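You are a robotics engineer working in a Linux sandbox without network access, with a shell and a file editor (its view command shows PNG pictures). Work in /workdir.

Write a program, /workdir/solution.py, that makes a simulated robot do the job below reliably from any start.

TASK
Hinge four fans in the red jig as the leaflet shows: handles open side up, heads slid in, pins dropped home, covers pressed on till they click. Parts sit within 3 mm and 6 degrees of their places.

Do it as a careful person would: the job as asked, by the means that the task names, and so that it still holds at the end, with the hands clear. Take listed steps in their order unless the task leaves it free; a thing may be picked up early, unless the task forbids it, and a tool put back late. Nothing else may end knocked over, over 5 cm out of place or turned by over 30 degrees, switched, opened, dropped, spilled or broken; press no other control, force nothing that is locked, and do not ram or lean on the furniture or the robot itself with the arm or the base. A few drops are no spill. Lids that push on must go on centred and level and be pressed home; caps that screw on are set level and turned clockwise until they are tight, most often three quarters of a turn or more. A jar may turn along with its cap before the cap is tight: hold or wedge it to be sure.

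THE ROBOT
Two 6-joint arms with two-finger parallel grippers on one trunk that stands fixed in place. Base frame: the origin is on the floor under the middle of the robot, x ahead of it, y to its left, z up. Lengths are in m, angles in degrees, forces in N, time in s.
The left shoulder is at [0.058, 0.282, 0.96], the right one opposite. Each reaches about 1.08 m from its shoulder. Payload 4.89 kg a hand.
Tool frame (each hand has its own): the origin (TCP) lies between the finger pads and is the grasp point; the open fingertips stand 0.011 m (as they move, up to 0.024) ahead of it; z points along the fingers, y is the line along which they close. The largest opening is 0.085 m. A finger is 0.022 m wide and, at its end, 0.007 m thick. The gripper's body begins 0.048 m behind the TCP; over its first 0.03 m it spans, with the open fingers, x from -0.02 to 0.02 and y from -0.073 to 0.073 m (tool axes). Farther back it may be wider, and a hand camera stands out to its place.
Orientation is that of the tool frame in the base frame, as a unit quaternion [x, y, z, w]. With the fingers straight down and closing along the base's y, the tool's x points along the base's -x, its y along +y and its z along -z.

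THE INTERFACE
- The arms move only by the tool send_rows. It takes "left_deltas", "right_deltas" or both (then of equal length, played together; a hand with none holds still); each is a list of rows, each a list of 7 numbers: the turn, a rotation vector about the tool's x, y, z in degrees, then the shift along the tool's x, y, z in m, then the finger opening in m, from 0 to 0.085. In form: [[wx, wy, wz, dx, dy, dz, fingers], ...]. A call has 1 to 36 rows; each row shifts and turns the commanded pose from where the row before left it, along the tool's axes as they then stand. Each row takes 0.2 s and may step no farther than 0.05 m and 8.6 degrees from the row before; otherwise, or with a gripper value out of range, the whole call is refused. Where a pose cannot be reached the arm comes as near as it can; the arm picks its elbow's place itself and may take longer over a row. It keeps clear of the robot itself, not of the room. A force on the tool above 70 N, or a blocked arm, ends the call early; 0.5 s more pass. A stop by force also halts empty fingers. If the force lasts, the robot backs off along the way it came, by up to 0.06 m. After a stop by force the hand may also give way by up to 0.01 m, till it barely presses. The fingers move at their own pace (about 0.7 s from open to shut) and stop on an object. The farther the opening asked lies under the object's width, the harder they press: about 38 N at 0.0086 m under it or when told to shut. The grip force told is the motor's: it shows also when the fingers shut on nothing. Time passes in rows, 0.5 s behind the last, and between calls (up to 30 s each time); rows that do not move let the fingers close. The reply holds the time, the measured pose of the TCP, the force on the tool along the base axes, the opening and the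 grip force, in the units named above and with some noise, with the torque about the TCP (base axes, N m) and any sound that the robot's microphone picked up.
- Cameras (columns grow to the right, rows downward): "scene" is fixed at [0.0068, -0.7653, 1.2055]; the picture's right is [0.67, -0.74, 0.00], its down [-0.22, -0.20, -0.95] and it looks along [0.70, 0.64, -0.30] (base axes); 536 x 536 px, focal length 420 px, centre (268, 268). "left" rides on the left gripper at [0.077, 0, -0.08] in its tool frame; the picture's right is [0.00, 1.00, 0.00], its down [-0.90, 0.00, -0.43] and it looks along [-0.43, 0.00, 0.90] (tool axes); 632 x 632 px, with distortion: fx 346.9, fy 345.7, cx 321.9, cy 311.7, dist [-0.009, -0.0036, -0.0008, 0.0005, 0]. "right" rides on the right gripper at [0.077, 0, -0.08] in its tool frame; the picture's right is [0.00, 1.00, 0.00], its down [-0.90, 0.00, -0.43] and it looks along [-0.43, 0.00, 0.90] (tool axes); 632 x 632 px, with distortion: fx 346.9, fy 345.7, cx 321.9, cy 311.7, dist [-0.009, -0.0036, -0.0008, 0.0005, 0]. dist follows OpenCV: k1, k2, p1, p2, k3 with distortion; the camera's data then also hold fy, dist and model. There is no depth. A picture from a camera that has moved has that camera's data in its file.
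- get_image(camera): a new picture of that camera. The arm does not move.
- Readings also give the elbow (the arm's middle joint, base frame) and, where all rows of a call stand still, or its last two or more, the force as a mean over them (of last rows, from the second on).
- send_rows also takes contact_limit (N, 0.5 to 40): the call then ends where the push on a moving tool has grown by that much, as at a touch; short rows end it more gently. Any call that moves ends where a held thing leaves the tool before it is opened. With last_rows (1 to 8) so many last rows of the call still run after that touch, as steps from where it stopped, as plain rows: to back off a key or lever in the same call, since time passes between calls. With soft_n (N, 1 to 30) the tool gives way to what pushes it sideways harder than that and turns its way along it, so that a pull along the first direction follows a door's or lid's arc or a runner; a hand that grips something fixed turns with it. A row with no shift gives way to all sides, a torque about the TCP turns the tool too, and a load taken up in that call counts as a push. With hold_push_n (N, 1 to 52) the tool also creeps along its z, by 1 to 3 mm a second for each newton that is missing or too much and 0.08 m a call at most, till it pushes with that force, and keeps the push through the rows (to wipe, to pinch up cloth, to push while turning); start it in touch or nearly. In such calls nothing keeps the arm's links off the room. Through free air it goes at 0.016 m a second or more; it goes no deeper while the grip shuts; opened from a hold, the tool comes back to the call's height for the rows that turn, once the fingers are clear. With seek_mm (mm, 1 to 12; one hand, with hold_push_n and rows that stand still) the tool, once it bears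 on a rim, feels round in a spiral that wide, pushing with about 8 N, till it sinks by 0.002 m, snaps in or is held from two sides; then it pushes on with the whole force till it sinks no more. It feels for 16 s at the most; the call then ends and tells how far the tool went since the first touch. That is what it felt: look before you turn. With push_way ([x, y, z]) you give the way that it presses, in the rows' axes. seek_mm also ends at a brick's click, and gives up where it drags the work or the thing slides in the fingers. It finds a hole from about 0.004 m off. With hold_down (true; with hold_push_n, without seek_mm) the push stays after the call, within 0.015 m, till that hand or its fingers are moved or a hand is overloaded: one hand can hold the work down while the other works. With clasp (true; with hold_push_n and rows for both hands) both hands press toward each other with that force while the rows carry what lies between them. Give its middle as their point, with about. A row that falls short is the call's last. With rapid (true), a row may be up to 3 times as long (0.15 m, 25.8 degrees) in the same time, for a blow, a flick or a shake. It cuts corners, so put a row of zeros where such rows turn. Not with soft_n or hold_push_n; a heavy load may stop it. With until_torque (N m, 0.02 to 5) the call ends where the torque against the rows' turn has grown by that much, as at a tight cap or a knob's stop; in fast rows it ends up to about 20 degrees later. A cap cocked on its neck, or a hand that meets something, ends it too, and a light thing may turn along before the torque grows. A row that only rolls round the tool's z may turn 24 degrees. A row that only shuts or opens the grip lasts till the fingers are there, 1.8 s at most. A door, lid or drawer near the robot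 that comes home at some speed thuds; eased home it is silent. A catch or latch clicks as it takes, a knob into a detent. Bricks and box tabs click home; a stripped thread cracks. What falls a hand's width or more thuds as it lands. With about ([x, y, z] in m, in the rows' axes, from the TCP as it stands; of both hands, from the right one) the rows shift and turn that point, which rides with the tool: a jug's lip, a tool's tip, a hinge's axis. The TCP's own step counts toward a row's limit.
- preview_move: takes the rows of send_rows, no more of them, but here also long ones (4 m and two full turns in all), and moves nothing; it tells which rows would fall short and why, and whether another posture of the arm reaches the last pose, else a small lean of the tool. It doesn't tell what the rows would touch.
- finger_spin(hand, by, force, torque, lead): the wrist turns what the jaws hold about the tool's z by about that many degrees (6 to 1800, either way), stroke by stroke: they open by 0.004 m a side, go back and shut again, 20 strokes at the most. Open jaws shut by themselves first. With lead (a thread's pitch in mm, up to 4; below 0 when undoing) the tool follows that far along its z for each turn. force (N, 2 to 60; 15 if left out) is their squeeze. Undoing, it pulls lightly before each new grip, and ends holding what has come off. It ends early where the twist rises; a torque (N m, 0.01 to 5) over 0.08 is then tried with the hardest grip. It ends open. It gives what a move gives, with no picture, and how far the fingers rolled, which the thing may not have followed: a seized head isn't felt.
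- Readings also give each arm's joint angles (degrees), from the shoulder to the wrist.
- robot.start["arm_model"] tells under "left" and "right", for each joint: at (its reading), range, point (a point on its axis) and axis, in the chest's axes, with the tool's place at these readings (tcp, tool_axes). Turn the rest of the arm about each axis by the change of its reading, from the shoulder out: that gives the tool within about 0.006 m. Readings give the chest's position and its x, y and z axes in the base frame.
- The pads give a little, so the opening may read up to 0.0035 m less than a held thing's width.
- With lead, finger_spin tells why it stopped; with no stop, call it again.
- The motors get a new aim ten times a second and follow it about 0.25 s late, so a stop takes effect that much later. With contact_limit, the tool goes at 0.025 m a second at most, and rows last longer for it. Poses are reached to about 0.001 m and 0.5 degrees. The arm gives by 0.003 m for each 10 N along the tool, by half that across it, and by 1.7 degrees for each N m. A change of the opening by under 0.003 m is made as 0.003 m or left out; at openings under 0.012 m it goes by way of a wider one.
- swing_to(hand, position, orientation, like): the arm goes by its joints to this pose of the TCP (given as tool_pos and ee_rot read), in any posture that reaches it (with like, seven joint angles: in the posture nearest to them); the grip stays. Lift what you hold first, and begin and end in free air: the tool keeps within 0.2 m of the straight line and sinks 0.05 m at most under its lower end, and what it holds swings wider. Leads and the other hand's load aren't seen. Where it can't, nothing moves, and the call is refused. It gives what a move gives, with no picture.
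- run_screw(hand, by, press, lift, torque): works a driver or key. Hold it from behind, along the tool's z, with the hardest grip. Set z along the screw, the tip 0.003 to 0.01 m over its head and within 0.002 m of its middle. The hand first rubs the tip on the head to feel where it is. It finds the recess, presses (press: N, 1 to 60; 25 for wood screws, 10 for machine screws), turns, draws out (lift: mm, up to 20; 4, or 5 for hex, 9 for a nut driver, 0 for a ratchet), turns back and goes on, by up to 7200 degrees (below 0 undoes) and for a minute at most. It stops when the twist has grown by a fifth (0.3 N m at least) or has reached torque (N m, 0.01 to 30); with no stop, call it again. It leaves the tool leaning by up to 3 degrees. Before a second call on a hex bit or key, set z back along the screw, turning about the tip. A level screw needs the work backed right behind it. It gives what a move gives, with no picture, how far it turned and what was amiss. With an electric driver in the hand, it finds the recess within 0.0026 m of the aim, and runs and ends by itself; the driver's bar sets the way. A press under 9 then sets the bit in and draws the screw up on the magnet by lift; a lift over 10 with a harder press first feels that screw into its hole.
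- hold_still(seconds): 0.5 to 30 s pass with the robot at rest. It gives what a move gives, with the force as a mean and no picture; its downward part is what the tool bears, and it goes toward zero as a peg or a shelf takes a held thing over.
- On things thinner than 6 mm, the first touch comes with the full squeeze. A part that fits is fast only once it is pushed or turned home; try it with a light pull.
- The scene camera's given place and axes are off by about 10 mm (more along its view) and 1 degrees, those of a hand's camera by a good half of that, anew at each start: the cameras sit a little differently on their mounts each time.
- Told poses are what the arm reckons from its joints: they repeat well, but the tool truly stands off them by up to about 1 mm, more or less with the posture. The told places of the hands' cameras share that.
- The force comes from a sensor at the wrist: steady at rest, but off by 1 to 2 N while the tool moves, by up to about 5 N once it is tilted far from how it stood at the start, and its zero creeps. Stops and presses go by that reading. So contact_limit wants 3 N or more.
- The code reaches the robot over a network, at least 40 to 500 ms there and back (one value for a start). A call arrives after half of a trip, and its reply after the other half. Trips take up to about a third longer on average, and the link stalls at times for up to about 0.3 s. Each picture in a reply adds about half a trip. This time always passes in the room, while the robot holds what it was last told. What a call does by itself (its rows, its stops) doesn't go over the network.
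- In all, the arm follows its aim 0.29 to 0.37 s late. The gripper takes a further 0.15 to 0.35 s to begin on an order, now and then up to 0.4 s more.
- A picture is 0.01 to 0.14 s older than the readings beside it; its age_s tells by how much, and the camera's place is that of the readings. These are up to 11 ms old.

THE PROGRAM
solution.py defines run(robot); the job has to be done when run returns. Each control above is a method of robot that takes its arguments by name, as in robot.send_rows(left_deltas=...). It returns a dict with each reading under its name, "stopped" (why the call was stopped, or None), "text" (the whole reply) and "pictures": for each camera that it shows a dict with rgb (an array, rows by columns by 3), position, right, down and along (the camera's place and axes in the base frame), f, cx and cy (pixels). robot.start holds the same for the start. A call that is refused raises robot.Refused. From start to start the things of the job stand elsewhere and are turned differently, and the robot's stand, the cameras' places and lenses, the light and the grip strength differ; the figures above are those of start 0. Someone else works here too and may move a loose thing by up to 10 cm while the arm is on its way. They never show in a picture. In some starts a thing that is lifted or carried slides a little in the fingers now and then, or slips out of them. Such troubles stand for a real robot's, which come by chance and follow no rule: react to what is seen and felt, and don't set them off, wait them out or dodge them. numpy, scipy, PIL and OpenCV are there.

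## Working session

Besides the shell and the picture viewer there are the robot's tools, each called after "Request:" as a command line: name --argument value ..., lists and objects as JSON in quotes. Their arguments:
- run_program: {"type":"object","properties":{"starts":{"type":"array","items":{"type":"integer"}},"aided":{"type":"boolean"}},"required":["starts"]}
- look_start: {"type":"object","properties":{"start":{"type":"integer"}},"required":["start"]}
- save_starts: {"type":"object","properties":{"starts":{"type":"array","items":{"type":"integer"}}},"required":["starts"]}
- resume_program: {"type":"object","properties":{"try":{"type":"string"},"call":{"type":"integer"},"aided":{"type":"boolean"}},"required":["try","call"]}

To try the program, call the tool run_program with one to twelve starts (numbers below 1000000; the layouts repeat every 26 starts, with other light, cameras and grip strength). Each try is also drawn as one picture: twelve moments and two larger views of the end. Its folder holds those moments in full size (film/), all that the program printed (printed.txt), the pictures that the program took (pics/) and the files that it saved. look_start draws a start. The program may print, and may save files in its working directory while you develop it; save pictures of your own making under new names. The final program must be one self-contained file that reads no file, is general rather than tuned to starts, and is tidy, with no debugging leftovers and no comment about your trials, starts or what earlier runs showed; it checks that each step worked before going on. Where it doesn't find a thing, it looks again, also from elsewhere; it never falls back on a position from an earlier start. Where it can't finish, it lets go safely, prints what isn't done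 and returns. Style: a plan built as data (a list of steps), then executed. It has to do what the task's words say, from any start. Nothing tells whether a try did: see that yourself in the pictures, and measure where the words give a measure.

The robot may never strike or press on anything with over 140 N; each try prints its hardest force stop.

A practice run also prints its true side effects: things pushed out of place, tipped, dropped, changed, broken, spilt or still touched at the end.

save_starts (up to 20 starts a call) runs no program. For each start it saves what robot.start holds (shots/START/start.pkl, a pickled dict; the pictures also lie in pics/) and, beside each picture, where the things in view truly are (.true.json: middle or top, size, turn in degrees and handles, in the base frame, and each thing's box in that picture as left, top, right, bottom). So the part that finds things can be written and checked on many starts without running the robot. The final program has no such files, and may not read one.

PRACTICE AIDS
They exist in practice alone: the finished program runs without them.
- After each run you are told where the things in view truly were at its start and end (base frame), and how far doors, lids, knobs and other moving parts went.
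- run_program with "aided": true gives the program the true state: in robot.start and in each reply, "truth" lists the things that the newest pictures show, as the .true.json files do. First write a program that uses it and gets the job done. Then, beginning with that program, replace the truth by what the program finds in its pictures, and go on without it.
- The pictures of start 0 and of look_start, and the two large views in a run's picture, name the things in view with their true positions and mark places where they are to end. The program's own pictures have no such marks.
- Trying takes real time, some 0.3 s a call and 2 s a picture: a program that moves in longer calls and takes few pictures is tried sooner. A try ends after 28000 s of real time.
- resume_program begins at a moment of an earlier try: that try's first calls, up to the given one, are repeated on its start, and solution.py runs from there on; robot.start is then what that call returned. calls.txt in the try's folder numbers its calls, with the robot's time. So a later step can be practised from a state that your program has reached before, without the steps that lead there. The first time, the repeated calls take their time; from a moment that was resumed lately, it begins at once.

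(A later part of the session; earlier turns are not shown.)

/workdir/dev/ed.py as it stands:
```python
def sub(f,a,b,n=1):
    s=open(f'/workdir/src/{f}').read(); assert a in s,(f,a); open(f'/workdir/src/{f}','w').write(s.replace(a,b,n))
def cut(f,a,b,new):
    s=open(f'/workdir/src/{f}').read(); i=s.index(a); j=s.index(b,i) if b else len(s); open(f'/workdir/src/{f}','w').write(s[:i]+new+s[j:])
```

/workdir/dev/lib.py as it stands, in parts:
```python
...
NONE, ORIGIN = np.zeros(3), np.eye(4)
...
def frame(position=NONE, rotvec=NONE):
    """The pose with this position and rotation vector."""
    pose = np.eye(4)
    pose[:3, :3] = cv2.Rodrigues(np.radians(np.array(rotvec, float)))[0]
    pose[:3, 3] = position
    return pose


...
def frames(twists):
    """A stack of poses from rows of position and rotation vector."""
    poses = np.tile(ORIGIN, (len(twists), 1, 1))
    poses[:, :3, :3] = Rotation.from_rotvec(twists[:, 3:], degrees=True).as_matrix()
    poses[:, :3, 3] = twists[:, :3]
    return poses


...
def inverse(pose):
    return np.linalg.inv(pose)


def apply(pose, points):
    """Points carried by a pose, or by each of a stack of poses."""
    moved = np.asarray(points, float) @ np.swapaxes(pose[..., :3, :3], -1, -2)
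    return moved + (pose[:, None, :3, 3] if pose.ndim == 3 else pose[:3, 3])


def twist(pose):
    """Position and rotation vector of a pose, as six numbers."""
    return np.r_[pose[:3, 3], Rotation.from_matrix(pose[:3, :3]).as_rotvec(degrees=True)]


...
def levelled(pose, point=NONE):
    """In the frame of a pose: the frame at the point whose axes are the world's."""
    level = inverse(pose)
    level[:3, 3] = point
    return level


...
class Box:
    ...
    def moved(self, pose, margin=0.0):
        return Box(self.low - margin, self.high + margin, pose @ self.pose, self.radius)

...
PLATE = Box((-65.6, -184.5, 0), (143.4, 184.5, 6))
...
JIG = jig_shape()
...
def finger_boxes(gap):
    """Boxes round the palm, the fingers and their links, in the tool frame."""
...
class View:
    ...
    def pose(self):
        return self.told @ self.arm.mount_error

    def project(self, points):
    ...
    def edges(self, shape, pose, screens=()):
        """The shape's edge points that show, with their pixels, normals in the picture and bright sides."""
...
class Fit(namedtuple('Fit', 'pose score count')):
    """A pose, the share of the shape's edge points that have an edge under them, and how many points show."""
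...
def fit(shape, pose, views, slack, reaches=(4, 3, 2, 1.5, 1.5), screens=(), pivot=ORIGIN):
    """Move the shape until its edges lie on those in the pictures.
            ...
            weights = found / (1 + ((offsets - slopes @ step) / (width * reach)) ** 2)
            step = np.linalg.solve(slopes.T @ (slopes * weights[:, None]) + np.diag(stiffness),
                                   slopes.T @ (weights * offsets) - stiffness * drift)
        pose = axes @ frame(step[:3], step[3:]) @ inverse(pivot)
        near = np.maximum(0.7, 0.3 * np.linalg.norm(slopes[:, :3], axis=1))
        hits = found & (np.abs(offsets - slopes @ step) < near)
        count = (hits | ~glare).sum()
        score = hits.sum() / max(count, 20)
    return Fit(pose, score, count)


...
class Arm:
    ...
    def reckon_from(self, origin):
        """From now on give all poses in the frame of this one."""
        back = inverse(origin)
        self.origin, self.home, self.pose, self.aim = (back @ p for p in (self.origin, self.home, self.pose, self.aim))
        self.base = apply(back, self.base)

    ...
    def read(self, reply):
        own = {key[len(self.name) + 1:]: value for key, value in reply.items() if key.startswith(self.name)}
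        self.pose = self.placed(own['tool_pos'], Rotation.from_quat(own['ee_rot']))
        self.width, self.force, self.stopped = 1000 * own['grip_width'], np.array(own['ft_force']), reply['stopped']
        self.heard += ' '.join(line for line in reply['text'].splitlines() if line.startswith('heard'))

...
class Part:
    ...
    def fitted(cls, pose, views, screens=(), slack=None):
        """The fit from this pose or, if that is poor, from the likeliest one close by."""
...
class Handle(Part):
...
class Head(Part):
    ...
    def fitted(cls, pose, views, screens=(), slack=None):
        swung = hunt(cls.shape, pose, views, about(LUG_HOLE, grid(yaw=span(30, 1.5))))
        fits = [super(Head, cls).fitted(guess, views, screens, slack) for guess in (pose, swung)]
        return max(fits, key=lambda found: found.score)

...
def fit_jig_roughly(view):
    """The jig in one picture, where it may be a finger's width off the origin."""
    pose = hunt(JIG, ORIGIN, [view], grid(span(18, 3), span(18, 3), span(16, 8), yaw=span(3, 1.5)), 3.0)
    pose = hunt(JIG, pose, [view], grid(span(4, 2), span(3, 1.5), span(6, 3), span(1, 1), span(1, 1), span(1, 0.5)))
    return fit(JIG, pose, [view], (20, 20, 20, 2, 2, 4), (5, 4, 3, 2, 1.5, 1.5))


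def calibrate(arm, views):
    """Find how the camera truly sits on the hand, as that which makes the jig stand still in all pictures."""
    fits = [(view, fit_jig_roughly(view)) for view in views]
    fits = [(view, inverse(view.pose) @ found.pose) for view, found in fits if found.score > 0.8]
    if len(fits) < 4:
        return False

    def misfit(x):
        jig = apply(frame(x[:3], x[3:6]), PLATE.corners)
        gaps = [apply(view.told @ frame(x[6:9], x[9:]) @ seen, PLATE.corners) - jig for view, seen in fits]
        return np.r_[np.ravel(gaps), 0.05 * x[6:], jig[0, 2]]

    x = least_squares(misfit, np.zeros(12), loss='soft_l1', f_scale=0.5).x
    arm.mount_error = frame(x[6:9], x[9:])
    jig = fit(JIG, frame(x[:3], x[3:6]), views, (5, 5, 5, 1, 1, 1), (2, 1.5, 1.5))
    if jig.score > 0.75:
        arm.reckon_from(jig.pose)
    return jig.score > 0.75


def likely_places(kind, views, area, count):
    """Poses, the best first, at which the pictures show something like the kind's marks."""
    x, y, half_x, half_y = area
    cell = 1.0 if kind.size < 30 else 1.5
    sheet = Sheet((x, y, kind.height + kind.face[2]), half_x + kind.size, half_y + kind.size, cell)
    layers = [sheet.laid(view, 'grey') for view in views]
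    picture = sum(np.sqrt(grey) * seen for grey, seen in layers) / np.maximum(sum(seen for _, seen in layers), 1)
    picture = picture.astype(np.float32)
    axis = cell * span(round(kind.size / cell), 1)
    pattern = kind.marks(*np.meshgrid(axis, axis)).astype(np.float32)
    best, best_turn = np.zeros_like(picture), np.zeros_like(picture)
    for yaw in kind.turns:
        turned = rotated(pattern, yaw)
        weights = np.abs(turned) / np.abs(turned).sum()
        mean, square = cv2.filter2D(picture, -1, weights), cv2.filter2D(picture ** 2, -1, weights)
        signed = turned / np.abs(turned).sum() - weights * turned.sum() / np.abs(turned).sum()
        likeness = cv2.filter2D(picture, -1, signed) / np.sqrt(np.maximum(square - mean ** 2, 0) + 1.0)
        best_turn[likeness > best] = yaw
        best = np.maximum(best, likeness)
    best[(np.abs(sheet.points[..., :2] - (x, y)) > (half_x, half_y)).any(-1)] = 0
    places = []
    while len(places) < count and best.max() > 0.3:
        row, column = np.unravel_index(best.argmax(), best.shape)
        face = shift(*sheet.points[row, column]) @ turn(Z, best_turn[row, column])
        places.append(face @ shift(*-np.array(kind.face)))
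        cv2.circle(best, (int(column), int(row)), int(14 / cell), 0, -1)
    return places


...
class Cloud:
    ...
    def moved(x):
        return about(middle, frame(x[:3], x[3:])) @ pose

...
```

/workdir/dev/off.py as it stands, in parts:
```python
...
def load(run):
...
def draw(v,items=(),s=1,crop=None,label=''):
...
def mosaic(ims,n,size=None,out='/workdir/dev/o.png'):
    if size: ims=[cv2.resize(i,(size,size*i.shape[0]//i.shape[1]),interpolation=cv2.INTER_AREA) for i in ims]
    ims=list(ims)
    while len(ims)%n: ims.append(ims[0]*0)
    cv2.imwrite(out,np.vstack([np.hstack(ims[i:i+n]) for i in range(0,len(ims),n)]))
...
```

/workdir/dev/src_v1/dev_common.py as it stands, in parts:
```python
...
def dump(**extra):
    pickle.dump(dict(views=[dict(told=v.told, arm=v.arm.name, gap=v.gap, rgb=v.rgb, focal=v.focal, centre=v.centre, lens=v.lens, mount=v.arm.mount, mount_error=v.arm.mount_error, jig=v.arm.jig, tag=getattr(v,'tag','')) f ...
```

View /workdir/dev/o.png

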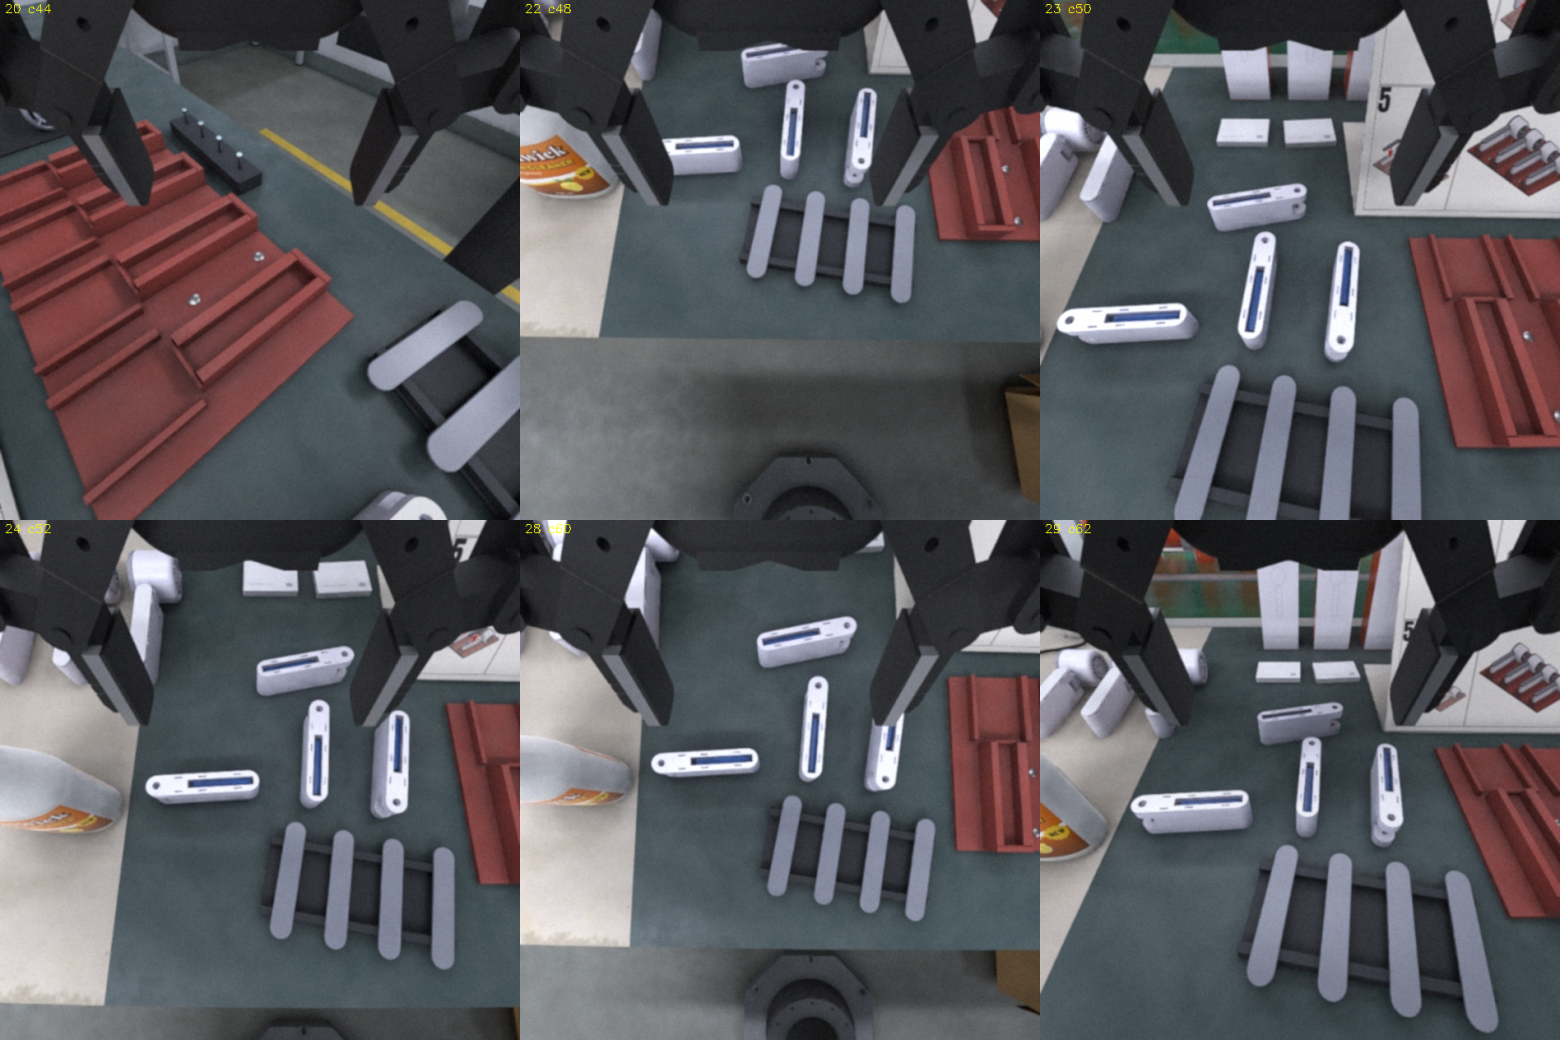

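```bash
cd /workdir/dev; cat > t41.py <<'E'
from off import *
V=load('035_start41')
views=V[22:28]
print([ (v.n,v.arm.name) for v in V[13:23]])
print(V[22].focal,V[22].centre,V[22].lens, twist(V[22].arm.mount_error))
P=likely_places(Handle,views,(80,370,230,200),6)
ims=[]
for p in P[:4]:
    f=Handle.fitted(p,views); print(twist(f.pose),round(f.score,2),f.count)
    for v in views:
        g=fit(Handle.shape,f.pose,[v],(3,3,3,.3,.3,1),pivot=levelled(f.pose,Handle.middle)); print('    ',v.n,twist(g.pose@inverse(f.pose))[:0],(g.pose-f.pose)[:3,3],round(g.score,2),g.count)
    ims+= [draw(v,[(Handle.shape,f.pose)],3,170) for v in views[1:4]]
mosaic(ims[:6],3)
for v in V[14:21]:
    g=fit(JIG,ORIGIN,[v],(5,5,5,1,1,1)); print(v.n,twist(g.pose),round(g.score,2),g.count)
E
python3 t41.py; for s in 35 36 37 38 39 40 42; do grep -h " jig " ../runs/035_start$s/out.txt | cut -d' ' -f3- | sed 's/  */ /g'; done
```

```text
[(13, 'left'), (14, 'left'), (15, 'left'), (16, 'left'), (17, 'left'), (18, 'left'), (19, 'left'), (20, 'left'), (21, 'left'), (22, 'left')]
[346.9 345.7] [321.9 311.7] [-0.01 -0.   -0.    0.    0.  ] [-2.03 -1.19 -5.84  0.16  0.28 -0.38]
[ 71.12 353.4    0.04   0.03  -0.08  -4.64] 0.53 775
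     22 [] [-0.14  1.44  0.31] 0.92 110
     23 [] [-0.65 -0.29  0.31] 0.92 121
     24 [] [0.07 0.53 0.68] 0.88 121
     25 [] [ 0.5  -0.56  0.07] 0.93 153
     26 [] [-0.49  0.85  0.55] 0.87 122
     27 [] [-2.08 -0.77  1.17] 0.89 151
[ 32.4  471.69  -0.32   0.1    0.12  94.12] 0.59 651
     22 [] [-0.14  0.19  0.65] 0.91 94
     23 [] [-0.96 -1.56  1.  ] 0.94 153
     24 [] [-0.15 -0.47  1.51] 0.86 133
     25 [] [ 0.54 -1.53  0.26] 0.84 74
     26 [] [-1.06 -0.55  2.35] 0.9 153
     27 [] [-1.48 -0.25 -0.26] 1.0 45
[ 59.78 271.89  -0.35  -0.01  -0.08 170.9 ] 0.52 762
     22 [] [-0.34  1.25  0.86] 0.88 115
     23 [] [-0.54 -0.51  0.79] 0.79 116
     24 [] [0.21 1.09 1.07] 0.91 128
     25 [] [ 0.66 -0.29  0.59] 0.97 148
     26 [] [-0.55  0.54  0.51] 0.78 97
     27 [] [-1.74 -0.49  1.11] 0.91 160
[177.19 362.24   0.33   0.02   0.05 -77.24] 0.69 734
     22 [] [-0.62  1.1   0.65] 0.73 120
     23 [] [-1.24 -0.74  0.78] 0.9 153
     24 [] [-0.12  0.39  0.42] 0.93 156
     25 [] [-0.02 -0.44  0.58] 0.92 154
     26 [] [-0.3   0.74 -0.07] 0.93 90
     27 [] [-1.18  0.32 -0.55] 0.97 62
14 [ 4.42 -3.28 -4.74  0.03 -0.21  0.04] 0.68 287
15 [ 3.56 -3.48 -2.29  0.05 -0.34 -0.02] 0.65 294
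16 [ 2.38 -0.2  -4.37  0.31 -0.16 -0.  ] 0.71 224
17 [ 2.65 -5.47 -4.81 -0.13  0.34 -0.29] 0.63 238
18 [-1.88  1.17  3.63  0.94 -0.73  0.6 ] 0.46 311
19 [ 0.08 -4.37  0.49  0.69 -0.59  0.5 ] 0.46 335
20 [ 1.85 -1.27  3.12  0.95 -0.33  0.34] 0.31 310
right jig [ 809.4 -270.41 759.77 0.03 -0.01 -0.05] mount [ -2.54 4.61 -12.62 -0. 0.13 0.79]
left jig [ 808.53 -270.69 759.64 -0.03 -0. -0.02] mount [ 2.74 -3.86 -11.88 -0.18 -0.25 0.43]
right jig [ 810.03 -169.96 760.59 0.2 -0.14 -0.04] mount [ 0.62 -2.34 -4. -0.48 0.2 0.14]
left jig [ 809.18 -170.04 759.68 0.1 -0.07 -0.03] mount [-4.52 -1.76 6.19 -0.06 0.37 0.18]
right jig [ 810.06 -120.69 759.46 -0.13 -0.13 -0.02] mount [-0.98 2.58 -9.66 -0.22 -0.31 -0.23]
left jig [ 809.35 -120.54 759.9 -0.05 -0.1 -0.05] mount [ 4.66 -1.98 13.91 -0.12 0.01 -0.35]
right jig [ 709.47 -169.92 759.58 0.04 -0.01 -0.01] mount [ 5.24 -6.4 7.25 0.24 0.13 0.31]
left jig [ 708.47 -170.53 759.04 0.06 0.01 -0.02] mount [ 1.89 -1.34 5.6 -0.6 0.2 0.04]
right jig [ 809.37 -119.81 760.45 0.05 -0.12 -0.02] mount [ 3.62 7.29 0.82 -0.13 -0.31 -0.06]
left jig [ 808.89 -120.29 759.54 -0.01 -0.02 -0.02] mount [-0.86 -2.58 -5.95 0.46 0.5 -0.24]
right jig [ 809.1 -119.85 759.06 -0.07 -0.02 -0.07] mount [ 0.91 2.05 -3.83 -0.26 -0.52 -0.36]
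left jig [ 809.5 -120.34 760.94 -0.12 -0.08 -0.13] mount [ 4.47 -5.55 -6.95 0.18 -0. -0.14]
right jig [ 708.66 -219.88 759.41 0.01 0.04 0.04] mount [ 5.75 2.85 -10.12 0.35 -0.06 -0.25]
left jig [ 708.48 -220.63 759.15 -0.02 0.08 -0.04] mount [-2.96 -4.29 7.81 -0.37 0.11 -0.2 ]
```

View /workdir/dev/o.png

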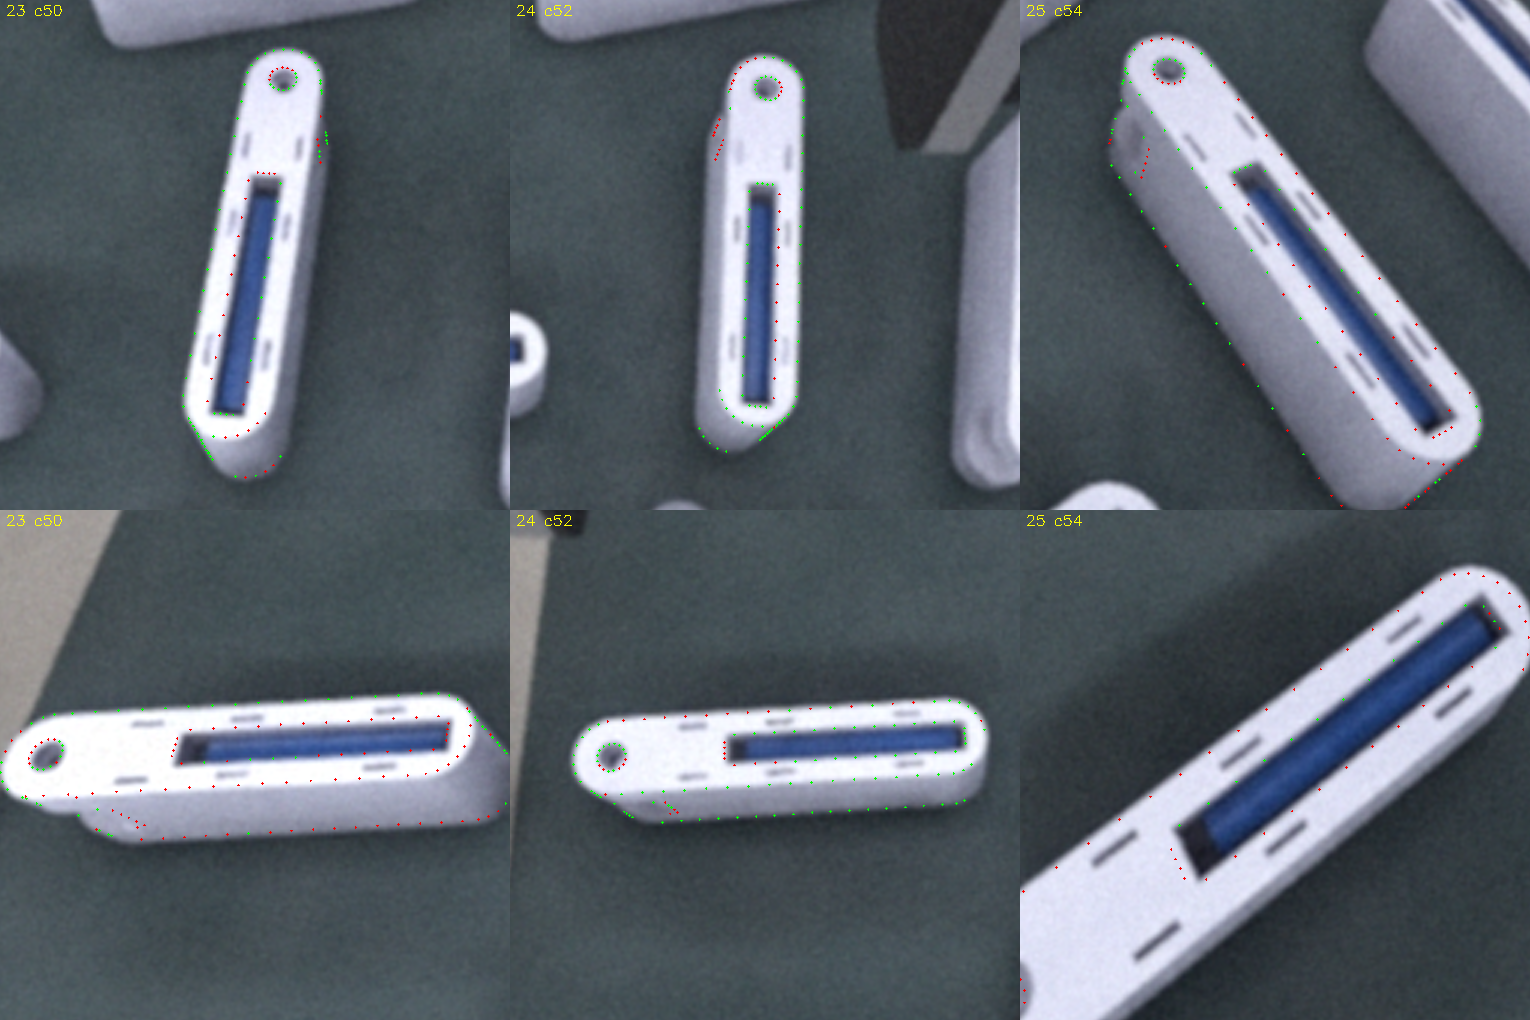

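```bash
cd /workdir/dev; cat > cal.py <<'E'
from off import *
import lib
def calviews(run,name):
    V=load(run); L=open(glob.glob(f'/workdir/runs/{run}')[0]+'/out.txt').read().splitlines()
    i=[k for k,l in enumerate(L) if f'STEP measure_jig {name}' in l][0]
    a=int(L[i][1:].split()[0]); b=int([l for l in L[i+1:] if 'STEP' in l][0][1:].split()[0])
    vs=[v for v in V if a<int(v.tag[1:])<=b][1:]
    arm=vs[0].arm; arm.mount_error=ORIGIN; arm.origin=vs[0].origin
    def reckon(p): arm.origin=inverse(p)@arm.origin
    arm.reckon_from=reckon
    for v in vs: v.arm=arm
    return arm,vs
if __name__=='__main__':
  for run,name in (('035_start41','left'),('035_start41','right'),('035_start40','left')):
    arm,vs=calviews(run,name)
    for v in vs:
        f=fit_jig_roughly(v); print(v.n,twist(f.pose),round(f.score,2),f.count)
    o=arm.origin; print(calibrate(arm,vs),twist(inverse(arm.origin)),twist(arm.mount_error))
    for v in vs:
        g=fit(JIG,inverse(arm.origin@inverse(o)),[v],(5,5,5,1,1,1)); print('   ',v.n,twist(arm.origin@inverse(o)@g.pose),round(g.score,2),g.count)
E
python3 cal.py
```

```text
14 [13.09 -3.26 -4.66  0.09 -0.32  0.02] 0.8 281
15 [15.25 -3.46 -2.27  0.03 -0.36  0.05] 0.82 295
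16 [ 2.4  -0.22 -4.42  0.33 -0.16  0.01] 0.71 224
17 [11.37 -5.32 -4.7  -0.04 -0.25 -0.03] 0.79 235
18 [14.04 -7.62 -2.   -0.05 -0.29  0.08] 0.86 315
19 [ 9.74 -8.86 -4.03 -0.19 -0.05 -0.  ] 0.93 326
20 [ 6.33 -8.83 -3.64 -0.19  0.13 -0.03] 0.94 311
True [ 760.64 -269.05  759.75   -0.03   -0.12    0.46] [-2.03 -1.19 -5.84  0.16  0.28 -0.38]
    14 [-0.24  0.37 -0.19  0.2  -0.03  0.02] 0.8 282
    15 [ 0.16 -0.21 -0.16 -0.1  -0.08  0.03] 0.82 293
    16 [ 0.08 -0.03 -0.28  0.17 -0.07  0.03] 0.88 215
    17 [-0.07  0.81  0.15  0.21 -0.16 -0.03] 0.9 197
    18 [ 0.2   0.02 -0.   -0.02  0.05  0.06] 0.86 315
    19 [-0.1  -0.16  0.07  0.    0.03  0.  ] 0.93 328
    20 [ 0.16 -0.16  0.11 -0.03  0.13 -0.02] 0.94 311
2 [ 0.07 -2.77 14.07  0.07  0.37  0.85] 1.0 282
3 [-6.09 -3.54  8.69 -0.34  0.36  0.72] 0.96 283
4 [ 0.63  3.11 12.63  0.23  0.46  0.83] 0.92 255
5 [ 3.91 -5.77 15.11  0.01  0.29  0.86] 0.96 282
6 [ -2.75 -13.03   8.76  -0.51  -0.13   0.73] 0.93 300
7 [  6.63 -11.89  13.38  -0.23  -0.21   0.84] 0.98 361
8 [ 12.75 -11.42  12.69  -0.    -0.48   0.82] 0.95 329
True [ 758.88 -268.63  759.52    0.14   -0.01   -0.02] [ 0.75 -1.78 16.24 -0.36 -0.31  0.83]
    2 [ 0.07  0.31 -0.12 -0.    0.01 -0.01] 1.0 299
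    3 [ 0.04 -0.29  0.13  0.02  0.01  0.01] 0.97 291
    4 [-0.25 -0.02 -0.41 -0.01  0.06 -0.01] 0.91 260
    5 [-0.02 -0.02 -0.2   0.01 -0.04  0.  ] 0.96 298
    6 [-0.22 -0.17  0.34 -0.05 -0.02  0.03] 0.93 307
    7 [ 0.05 -0.05  0.03 -0.01 -0.05 -0.02] 0.98 369
    8 [ 0.03 -0.15  0.02 -0.01 -0.06 -0.02] 0.95 337
14 [22.17 -9.9  -2.7  -0.03 -0.28 -0.22] 0.93 296
15 [22.9  -9.74  2.09  0.01 -0.33 -0.19] 0.98 273
16 [22.87 -1.95 -1.6   0.02 -0.14 -0.26] 0.96 284
17 [ 16.29 -13.65  -3.9   -0.19  -0.21  -0.24] 0.95 249
18 [ 16.8  -14.75   2.65  -0.1   -0.29  -0.19] 0.98 315
19 [  8.98 -14.51  -1.74  -0.3   -0.17  -0.24] 0.96 332
20 [ 3.84 -9.35 -0.59 -0.26 -0.1  -0.21] 0.96 300
True [ 809.5  -120.34  760.94   -0.12   -0.08   -0.13] [ 4.47 -5.55 -6.95  0.18 -0.   -0.14]
    14 [ 0.01 -0.13 -0.12  0.02 -0.02  0.04] 0.94 299
    15 [ 0.2   0.04 -0.01  0.02 -0.07  0.02] 0.98 284
    16 [-0.1  -0.01 -0.44 -0.04  0.01 -0.02] 0.96 289
    17 [-0.01  0.23  0.14  0.01  0.03  0.03] 0.97 252
    18 [0.   0.32 0.35 0.06 0.01 0.01] 0.98 323
    19 [ 0.12 -0.16 -0.1   0.   -0.01  0.01] 0.98 319
    20 [-0.1   0.19  0.22  0.05 -0.07  0.03] 0.99 317
```

```bash
cd /workdir/dev; ls ../runs | wc -l; du -sh ../runs | cut -f1; cat > cal2.py <<'E'
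from off import *
import lib,sys,os,time
from multiprocessing import Pool
def setup(run):
    V=load(run); L=open(glob.glob(f'/workdir/runs/{run}')[0]+'/out.txt').read().splitlines()
    steps=[(int(l[1:].split()[0]),l.split('STEP ')[1]) for l in L if 'STEP' in l]
    def of(name):
        i=[k for k,s in enumerate(steps) if s[1].startswith(name)][0]
        return [v for v in V if steps[i][0]<int(v.tag[1:])<=steps[i+1][0]]
    return of
def new_calibrate(arm,views):
    fits=[fit_jig_roughly(view) for view in views]; x=np.zeros(12)
    for _ in range(2):
        sights=[(view,*view.edges(JIG,found.pose)[:3],found.pose) for view,found in zip(views,fits) if found.score>0.75]
        if len(sights)<4: return False
        def misfit(x):
            arm.mount_error,jig=frame(x[6:9],x[9:]),frame(x[:3],x[3:6])
            gaps=[((view.project(apply(jig@inverse(pose),points))-pixels)*normals).sum(1)[::3] for view,points,pixels,normals,pose in sights]
            return np.r_[np.concatenate(gaps),0.05*x[6:],W*apply(jig,PLATE.corners)[0,2]]
        x=least_squares(misfit,x,loss='soft_l1',f_scale=0.3).x
        arm.mount_error=frame(x[6:9],x[9:]); jig=frame(x[:3],x[3:6])
        fits=[fit(JIG,jig,[view],(5,5,5,1,1,1),(3,2,1.5,1.5)) for view in views]
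    jig=fit(JIG,jig,views,(5,5,5,1,1,1),(2,1.5,1.5)); arm.score=jig.score
    arm.reckon_from(jig.pose); return True
W=1
def one(run):
    out=[]
    try: of=setup(run)
    except Exception as e: return [f'{run} {e}']
    for name,kinds in (('right',(Pin,Head)),('left',(Cover,Handle))):
        line=f'{run} {name:5}'
        for cal in (calibrate,new_calibrate):
            vs=of('measure_jig '+name)[1:]; arm=vs[0].arm; arm.mount_error=ORIGIN; arm.origin=vs[0].origin
            def reckon(p): arm.origin=inverse(p)@arm.origin
            arm.reckon_from=reckon
            for v in vs: v.arm=arm
            ok=cal(arm,vs); t=twist(inverse(arm.origin)); line+=f' | {ok} {(t[0]+16)%50-25:5.1f} {(t[1]+45)%50-25:5.1f} {t[2]-760:5.1f} {t[5]:5.2f}'
            for kind in kinds:
                views=of('survey '+kind.name)
                for v in views:
                    v.told=arm.origin@inverse(v.origin)@v.told; v.origin=arm.origin; v.arm=arm; v.tool=v.told@inverse(arm.mount); v.fingers=[b.moved(v.tool,0.5) for b in finger_boxes(v.gap)]
                if cal is calibrate: kind.P=likely_places(kind,views,kind.supply,5)
                sc=sorted([kind.fitted(p,views).score for p in kind.P])[::-1][:4]
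                line+=f' {kind.name[:2]} {min(sc):.2f}/{np.mean(sc):.2f}'
        out.append(line)
    return out
if __name__=='__main__':
    runs=sorted(r for r in os.listdir('/workdir/runs') if r.startswith(tuple(sys.argv[1:])))
    with Pool(2) as p:
        for o in p.imap(one,runs): print('\n'.join(o),flush=True)
E
OMP_NUM_THREADS=1 OPENBLAS_NUM_THREADS=1 python3 cal2.py 035 033 032
```

```text
104
7.0G
032_start26 right | True  -0.6  -0.6  -0.6 -0.07 pi 0.67/0.70 he 0.96/0.97 | True  -0.5  -0.6  -0.9 -0.14 pi 0.66/0.69 he 0.96/0.97
032_start26 left  | True   0.4   0.1  -0.2  0.19 co 1.00/1.00 ha 0.93/0.95 | True   0.0  -0.0  -0.2 -0.08 co 1.00/1.00 ha 0.93/0.96
032_start27 right | True  -0.5  -0.3  -0.3 -0.01 pi 0.65/0.67 he 0.98/0.98 | True  -0.5  -0.2  -0.6 -0.06 pi 0.65/0.67 he 0.98/0.98
032_start27 left  | True  -0.3  -0.1  -0.3  0.02 co 1.00/1.00 ha 0.87/0.93 | True  -0.4  -0.1  -0.7 -0.01 co 1.00/1.00 ha 0.88/0.93
032_start28 right | True   1.2  -0.3  -0.9 -0.08 pi 0.59/0.68 he 0.90/0.92 | True   1.2  -0.4  -0.9  0.06 pi 0.62/0.70 he 0.90/0.92
032_start28 left  | True   0.7   0.2  -1.2 -0.01 co 1.00/1.00 ha 0.88/0.92 | True   0.6   0.2  -1.0 -0.10 co 1.00/1.00 ha 0.89/0.93
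032_start30 right | True   0.2  -0.3  -0.6 -0.01 pi 0.51/0.62 he 0.95/0.96 | True   0.2  -0.3  -0.8 -0.02 pi 0.52/0.62 he 0.94/0.96
032_start30 left  | True   0.3  -0.0   0.3 -0.04 co 1.00/1.00 ha 0.95/0.96 | True   0.3  -0.1   0.3  0.00 co 1.00/1.00 ha 0.95/0.96
033_start31 right | True  -0.6   0.1  -0.9  0.05 pi 0.69/0.71 he 0.88/0.89 | True  -0.7   0.1  -1.2  0.16 pi 0.66/0.71 he 0.85/0.87
033_start31 left  | True  -0.0  -0.5  -0.2  0.01 co 1.00/1.00 ha 0.95/0.96 | True  -0.1  -0.5  -0.3 -0.00 co 1.00/1.00 ha 0.95/0.96
033_start32 right | True  -0.4  -0.5  -0.4  0.02 pi 0.60/0.66 he 0.94/0.96 | True  -0.4  -0.5  -0.5  0.02 pi 0.61/0.66 he 0.94/0.96
033_start32 left  | True  -0.4  -0.2  -0.8  0.04 co 1.00/1.00 ha 0.96/0.97 | True  -0.3  -0.2  -1.1  0.12 co 1.00/1.00 ha 0.95/0.97
033_start33 right | True  -0.0   0.3  -0.4 -0.09 pi 0.65/0.67 he 0.95/0.97 | True  -0.0   0.3  -0.4 -0.12 pi 0.64/0.68 he 0.95/0.97
033_start33 left  | True   0.4   0.4  -0.4 -0.08 co 1.00/1.00 ha 0.94/0.95 | True   0.4   0.4  -0.4 -0.13 co 1.00/1.00 ha 0.94/0.95
033_start34 right | True  -0.4   0.2  -0.4  0.03 pi 0.61/0.66 he 0.94/0.97 | True  -0.4   0.2  -0.6 -0.02 pi 0.58/0.66 he 0.94/0.97
033_start34 left  | True   0.1  -0.2  -0.3  0.06 co 1.00/1.00 ha 0.94/0.95 | True   0.2  -0.2  -0.5  0.18 co 1.00/1.00 ha 0.92/0.93
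035_start35 right | True   0.4  -0.4  -0.2 -0.05 pi 0.67/0.70 he 0.96/0.97 | True   0.4  -0.4  -0.1 -0.01 pi 0.68/0.69 he 0.96/0.97
035_start35 left  | True  -0.5  -0.7  -0.4 -0.02 co 1.00/1.00 ha 0.92/0.94 | True  -0.4  -0.6  -0.7 -0.04 co 1.00/1.00 ha 0.92/0.95
035_start36 right | True   1.0   0.0   0.6 -0.04 pi 0.67/0.71 he 0.94/0.97 | True   1.0   0.1   1.6 -0.03 pi 0.66/0.72 he 0.95/0.97
035_start36 left  | True   0.2  -0.0  -0.3 -0.03 co 1.00/1.00 ha 0.95/0.97 | True   0.3   0.0  -0.4  0.03 co 1.00/1.00 ha 0.95/0.97
035_start37 right | True   1.1  -0.7  -0.5 -0.02 pi 0.66/0.69 he 0.96/0.97 | True   0.9  -0.7  -0.5  0.27 pi 0.70/0.71 he 0.86/0.91
035_start37 left  | True   0.3  -0.5  -0.1 -0.05 co 1.00/1.00 ha 0.90/0.93 | True   0.4  -0.6  -0.2 -0.00 co 1.00/1.00 ha 0.91/0.93
035_start38 right | True   0.5   0.1  -0.4 -0.01 pi 0.61/0.64 he 0.94/0.96 | True   0.4   0.1  -0.2  0.09 pi 0.60/0.64 he 0.92/0.95
035_start38 left  | True  -0.5  -0.5  -1.0 -0.02 co 1.00/1.00 ha 0.90/0.94 | True  -0.5  -0.5  -1.2  0.02 co 1.00/1.00 ha 0.86/0.93
035_start39 right | True   0.4   0.2   0.5 -0.02 pi 0.72/0.75 he 0.87/0.88 | True   0.2   0.2   0.4  0.19 pi 0.72/0.74 he 0.85/0.87
035_start39 left  | True  -0.1  -0.3  -0.5 -0.02 co 1.00/1.00 ha 0.95/0.95 | True  -0.1  -0.3  -0.6  0.01 co 1.00/1.00 ha 0.95/0.95
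035_start40 right | True   0.1   0.2  -0.9 -0.07 pi 0.69/0.73 he 0.95/0.97 | True   0.0   0.1  -1.0  0.04 pi 0.70/0.74 he 0.95/0.97
035_start40 left  | True   0.5  -0.3   0.9 -0.13 co 1.00/1.00 ha 0.93/0.95 | True   0.4  -0.4   1.4 -0.17 co 1.00/1.00 ha 0.92/0.95
035_start41 right | True  -0.1   1.4  -0.5 -0.02 pi 0.63/0.67 he 0.90/0.91 | True   0.1   1.4  -0.1 -0.18 pi 0.61/0.66 he 0.91/0.93
035_start41 left  | True   1.6   1.0  -0.2  0.46 co 1.00/1.00 ha 0.55/0.60 | True   1.0   0.6   0.1  0.02 co 1.00/1.00 ha 0.87/0.88
035_start42 right | True  -0.3   0.1  -0.6  0.04 pi 0.61/0.68 he 0.84/0.86 | True  -0.3   0.2  -0.7 -0.06 pi 0.64/0.68 he 0.84/0.87
035_start42 left  | True  -0.5  -0.6  -0.8 -0.04 co 1.00/1.00 ha 0.94/0.96 | True  -0.6  -0.7  -1.2  0.00 co 1.00/1.00 ha 0.94/0.96
```

```bash
cd /workdir/dev; cat > cal3.py <<'E'
from cal2 import *
def variant(vs,fits,mode):
    arm=vs[0].arm; x=np.zeros(12); arm.mount_error=ORIGIN
    for rnd in range(1+(mode!='old')):
        good=[(v,f) for v,f in zip(vs,fits) if f.score>(0.8 if mode=='old' else 0.75)]
        seen=[(v,inverse(v.pose)@f.pose) for v,f in good]
        Ls=[]
        for v,f in good:
            pts,px,n,_=v.edges(JIG,f.pose); cam=v.pose
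            pull=np.stack([((v.project(pts+0.1*a)-px)*n).sum(1)*10 for a in cam[:3,:3].T],1)
            J=np.c_[pull,np.radians(np.cross(apply(inverse(cam),pts),pull))]
            if mode[0]=='b':
                sp,st,sr=mode[1:]
                C=np.linalg.inv(J.T@J/len(J))*sp**2+np.diag([st**2]*3+[sr**2]*3); Ls.append(np.linalg.cholesky(np.linalg.inv(C)).T)
        def misfit(x):
            J=frame(x[:3],x[3:6]); jig=apply(J,PLATE.corners)
            if mode[0]=='b':
                gaps=[L@twist(inverse(v.told@frame(x[6:9],x[9:]))@J@inverse(s)) for (v,s),L in zip(seen,Ls)]
            else: gaps=[apply(v.told@frame(x[6:9],x[9:])@s,PLATE.corners)-jig for v,s in seen]
            return np.r_[np.ravel(gaps),0.05*x[6:],jig[0,2]]
        x=least_squares(misfit,x,loss='soft_l1',f_scale=1.5 if mode[0]=='b' else 0.5).x
        arm.mount_error=frame(x[6:9],x[9:]); jig=frame(x[:3],x[3:6])
        if mode!='old' and rnd==0: fits=[fit(JIG,jig,[v],(20,20,20,2,2,4),(3,2,1.5,1.5)) for v in vs]
    return fit(JIG,jig,vs,(5,5,5,1,1,1),(2,1.5,1.5))
MODES=['old','two',('b',.1,.3,.03),('b',.05,.3,.02),('b',.2,.3,.03),('b',.1,.3,.06)]
def one(run):
    out=[]
    try: of=setup(run); of('survey handle')
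    except Exception as e: return []
    for name,kind in (('right',Head),('left',Handle)):
        vs=of('measure_jig '+name)[1:]; arm=vs[0].arm; arm.mount_error=ORIGIN; o=vs[0].origin
        for v in vs: v.arm=arm
        fits=[fit_jig_roughly(v) for v in vs]; row=[]; P=None
        for mode in MODES:
            j=variant(vs,fits,mode); org=inverse(j.pose)@o; t=twist(inverse(org)); views=of('survey '+kind.name)
            for v in views:
                v.told=org@inverse(v.origin)@v.told; v.origin=org; v.arm=arm; v.tool=v.told@inverse(arm.mount); v.fingers=[b.moved(v.tool,0.5) for b in finger_boxes(v.gap)]
            if P is None: P=likely_places(kind,views,kind.supply,4)
            sc=[kind.fitted(p,views).score for p in P]
            row.append([(t[0]+16)%50-25,(t[1]+45)%50-25,t[2]-760,t[3],t[4],t[5],np.median(sc),j.score])
        out.append((run,name,np.array(row)))
    return out
if __name__=='__main__':
    runs={r.split('start')[1]:r for r in sorted(os.listdir('/workdir/runs')) if r>='022'}
    with Pool(2) as p: R=[x for o in p.imap(one,runs.values()) for x in o]
    pickle.dump(R,open('cal3.pkl','wb')); A=np.array([r[2] for r in R]); print(len(A))
    for k,m in enumerate(MODES): print(m,'rms',np.sqrt((A[:,k,:6]**2).mean(0)).round(3),'max',np.abs(A[:,k,:6]).max(0),'score',A[:,k,6].mean().round(3),np.sort(A[:,k,6])[:3],'jig',np.sort(A[:,k,7])[:3])
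E
time OMP_NUM_THREADS=1 OPENBLAS_NUM_THREADS=1 python3 cal3.py
```

```text
66
old rms [0.59 0.46 0.62 0.07 0.07 0.1 ] max [1.64 1.37 1.47 0.2  0.17 0.46] score 0.938 [0.57 0.69 0.85] jig [0.79 0.86 0.87]
two rms [0.56 0.45 0.63 0.07 0.07 0.08] max [1.61 1.37 1.47 0.2  0.15 0.24] score 0.943 [0.69 0.85 0.87] jig [0.85 0.86 0.88]
('b', 0.1, 0.3, 0.03) rms [0.56 0.46 0.54 0.07 0.07 0.08] max [1.68 1.39 1.17 0.22 0.17 0.25] score 0.942 [0.7  0.84 0.88] jig [0.86 0.86 0.88]
('b', 0.05, 0.3, 0.02) rms [0.57 0.45 0.56 0.07 0.07 0.07] max [1.7  1.37 1.29 0.21 0.17 0.21] score 0.943 [0.7  0.84 0.89] jig [0.85 0.86 0.87]
('b', 0.2, 0.3, 0.03) rms [0.56 0.46 0.51 0.07 0.07 0.09] max [1.63 1.42 1.05 0.22 0.16 0.3 ] score 0.942 [0.69 0.84 0.88] jig [0.86 0.86 0.88]
('b', 0.1, 0.3, 0.06) rms [0.56 0.45 0.52 0.07 0.07 0.07] max [1.69 1.37 1.14 0.22 0.17 0.22] score 0.943 [0.71 0.83 0.89] jig [0.86 0.86 0.87]
real	2m49.624s
user	5m22.033s
sys	0m7.909s
```

```bash
cd /workdir/dev; python3 - <<'E'
import pickle,numpy as np
np.set_printoptions(precision=2,suppress=True,linewidth=200)
R=pickle.load(open('cal3.pkl','rb'))
for r in sorted(R,key=lambda r:r[2][1,6])[:6]: print(r[0],r[1],r[2][0],r[2][1])
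for r in R:
    if '41' in r[0]: print(r[0],r[1],r[2][0],r[2][1])
E
```

```text
027_start22 right [ 0.64 -0.03 -0.16  0.1   0.   -0.21  0.69  0.91] [ 0.63 -0.04 -0.16  0.1   0.   -0.2   0.69  0.91]
035_start42 right [-0.34  0.12 -0.59  0.01  0.04  0.04  0.85  0.89] [-0.34  0.12 -0.62  0.01  0.04  0.05  0.85  0.89]
035_start41 left [ 1.64  0.95 -0.25 -0.03 -0.12  0.46  0.57  0.79] [ 1.03  0.63  0.53  0.03 -0.08  0.06  0.87  0.86]
035_start39 right [ 0.37  0.19  0.45  0.05 -0.12 -0.02  0.89  0.95] [ 0.39  0.19  0.47  0.05 -0.12 -0.03  0.89  0.95]
033_start31 right [-0.6   0.14 -0.91  0.04  0.02  0.05  0.89  0.94] [-0.61  0.15 -0.89  0.04  0.02  0.06  0.89  0.94]
023_start5 right [ 0.26 -0.04 -0.38 -0.04 -0.06 -0.01  0.9   0.92] [ 0.26 -0.05 -0.38 -0.04 -0.06 -0.    0.9   0.92]
035_start41 right [-0.12  1.37 -0.48  0.14 -0.01 -0.02  0.91  0.95] [-0.12  1.37 -0.48  0.15 -0.   -0.02  0.91  0.95]
035_start41 left [ 1.64  0.95 -0.25 -0.03 -0.12  0.46  0.57  0.79] [ 1.03  0.63  0.53  0.03 -0.08  0.06  0.87  0.86]
```

```bash
cd /workdir/dev; cat refind.py; cat searches.py | head -30; cp lib.py lib_before.py; cat > e1.py <<'E'
from ed import *
cut('f_find.py','''def calibrate(''','''def likely_places''','''def jig_and_mount(sights):
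    """The jig's pose, and the error in how the camera sits on the hand, that agree best with the jig's fits."""
    seen = [(view.told, inverse(view.pose) @ found.pose) for view, found in sights]

    def misfit(x):
        jig = apply(frame(x[:3], x[3:6]), PLATE.corners)
        gaps = [apply(told @ frame(x[6:9], x[9:]) @ pose, PLATE.corners) - jig for told, pose in seen]
        return np.r_[np.ravel(gaps), 0.05 * x[6:], jig[0, 2]]

    return frames(least_squares(misfit, np.zeros(12), loss='soft_l1', f_scale=0.5).x.reshape(2, 6))


def calibrate(arm, views):
    """Find how the camera truly sits on the hand, as that which makes the jig stand still in all pictures.

    The clearest pictures give a first answer, from which the jig is fitted anew in all of them.
    """
    fits = [fit_jig_roughly(view) for view in views]
    for least_count, least_score in ((3, 0.77), (5, 0.7)):
        sights = [(view, found) for view, found in zip(views, fits) if found.score > least_score]
        if len(sights) < least_count:
            return False
        pose, arm.mount_error = jig_and_mount(sights)
        fits = [fit(JIG, pose, [view], (20, 20, 20, 2, 2, 4), (4, 3, 2, 1.5, 1.5)) for view in views]
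    jig = fit(JIG, pose, views, (5, 5, 5, 1, 1, 1), (2, 1.5, 1.5))
    if jig.score > 0.7:
        arm.reckon_from(jig.pose)
    return jig.score > 0.7


''')
sub('c_vision.py','''    return Fit(pose, score, count)
''','''    if len(views) > 1 and count > 70 * len(views) and 0.45 < score < 0.8:
        # The arm knows its place to about a millimetre, so a large thing may lie a little differently in each picture.
        singles = [fit(shape, pose, [view], np.repeat([0.3, 0.05], 3), (2, 1.5), screens, pivot) for view in views]
        score = max(score, np.mean([single.score * single.count for single in singles]) * len(views) / count - 0.1)
    return Fit(pose, score, count)
''')
E
python3 e1.py; cd ..; ./build.sh common; cd dev; python3 t41.py | grep -v "^  "
```

```text
from searches import *
import time
def eul(p): return np.r_[p[:3,3], Rotation.from_matrix(p[:3,:3]).as_euler('xyz', degrees=True)].round().astype(int)
S=searches(sys.argv[1],sys.argv[2]); n=0; ims=[]
for s in S:
    if (s['found'] is None) != (len(sys.argv)>3): continue
    t=time.time(); r=find_stray(s['part'],s['views'],s['target'],s['known'],s['fixed'],np.random.default_rng(0))
    old=s['found']; n+=1; k=s['part']
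    same=(r is None and old is None) or (r is not None and old is not None and np.linalg.norm(apply(r,k.middle)-apply(old,k.middle))<1.5)
    if not same:
        print(s['run'][1:],s['first'],'old',old if old is None else eul(old)[:3],'new',r if r is None else eul(r),flush=True)
        if r is not None: ims+=[draw(v,[(k.outline,r)],s=4,crop=(apply(r,k.middle),90 if k.name=='pin' else 200),label=s['run'][4:]) for v in s['views'][:3]]
print(n)
if ims: mosaic(ims,6,300)
from off import *
def searches(pattern, kind=None):
    out=[]
    for r in sorted(glob.glob(f'/workdir/runs/{pattern}')):
        name=r.split('/')[-1]
        try: d=pickle.load(open(f'{r}/views.pkl','rb'))
        except FileNotFoundError: continue
        ss=[s for s in d['searches'] if 'last' in s and (kind is None or s['kind']==kind)]
        if not ss: continue
        V=load(name)
        for s in ss:
            K={k.name:k for k in KINDS}
            s.update(run=name,views=V[s['first']:s['last']],part=K[s['kind']](s['pose']),known=[K[n](p) for n,p,l in s['parts']],fixed=[Box(*b) for b in s['fixed']])
            for p,(n,_,l) in zip(s['known'],s['parts']): p.lane=l
            out.append(s)
    return out
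if __name__=='__main__':
    S=searches(sys.argv[1],sys.argv[2]); ims=[]; crop=int(sys.argv[3])
    for s in S:
        for i in map(int,sys.argv[6:] or [0]):
            if i<len(s['views']): ims.append(draw(s['views'][i],s=2,crop=(s['part'].centre*(1,1,0)+(0,0,10),crop),label=s['run'][4:]))
    mosaic(ims,int(sys.argv[4]),int(sys.argv[5])); print([(s['run'][4:],s['first'],len(s['views'])) for s in S])
2231 solution.py
[(13, 'left'), (14, 'left'), (15, 'left'), (16, 'left'), (17, 'left'), (18, 'left'), (19, 'left'), (20, 'left'), (21, 'left'), (22, 'left')]
[346.9 345.7] [321.9 311.7] [-0.01 -0.   -0.    0.    0.  ] [-2.03 -1.19 -5.84  0.16  0.28 -0.38]
[ 71.12 353.41   0.05   0.04  -0.07  -4.64] 0.72 775
[ 32.39 471.69  -0.31   0.1    0.12  94.13] 0.67 651
[ 59.77 271.89  -0.34  -0.    -0.08 170.92] 0.7 762
[177.21 362.23   0.31   0.03   0.05 -77.22] 0.72 734
14 [ 4.42 -3.28 -4.74  0.03 -0.21  0.04] 0.68 287
15 [ 3.56 -3.48 -2.29  0.05 -0.34 -0.02] 0.65 294
16 [ 2.38 -0.2  -4.37  0.31 -0.16 -0.  ] 0.71 224
17 [ 2.65 -5.47 -4.81 -0.13  0.34 -0.29] 0.63 238
18 [-1.88  1.17  3.63  0.94 -0.73  0.6 ] 0.46 311
19 [ 0.08 -4.37  0.49  0.69 -0.59  0.5 ] 0.46 335
20 [ 1.85 -1.27  3.12  0.95 -0.33  0.34] 0.31 310
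```

```bash
cd /workdir/dev; python3 - <<'E'
from ed import *
sub('c_vision.py',"np.repeat([0.3, 0.05], 3), (2, 1.5), screens","np.repeat([1.0, 0.1], 3), (3, 2, 1.5), screens")
E
cd ..; ./build.sh common; cd dev; python3 t41.py | grep -v "^  " | sed -n 3,6p; export OMP_NUM_THREADS=1 OPENBLAS_NUM_THREADS=1; (timeout 550 python3 refind.py '03[34]*' handle none > r1.txt; timeout 200 python3 refind.py '03[34]*' handle >> r1.txt ) & (timeout 550 python3 refind.py '03[34]*' head none > r2.txt;  timeout 200 python3 refind.py '03[34]*' head >> r2.txt); wait; cat r1.txt r2.txt
```

```text
2231 solution.py
[ 71.12 353.41   0.05   0.04  -0.07  -4.64] 0.82 775
[ 32.39 471.69  -0.31   0.1    0.12  94.13] 0.81 651
[ 59.78 271.89  -0.35  -0.01  -0.08 170.9 ] 0.79 762
[177.21 362.23   0.31   0.03   0.05 -77.22] 0.8 734
Still running in the background as job /tmp/bash_jobs.1000/4616f0a8ebeb (pid 12479).
```

```bash
cd /workdir/dev; cat r1.txt; echo; cat r2.txt
```

```text
88
16

33_start34 295 old [  73 -475   29] new None
```

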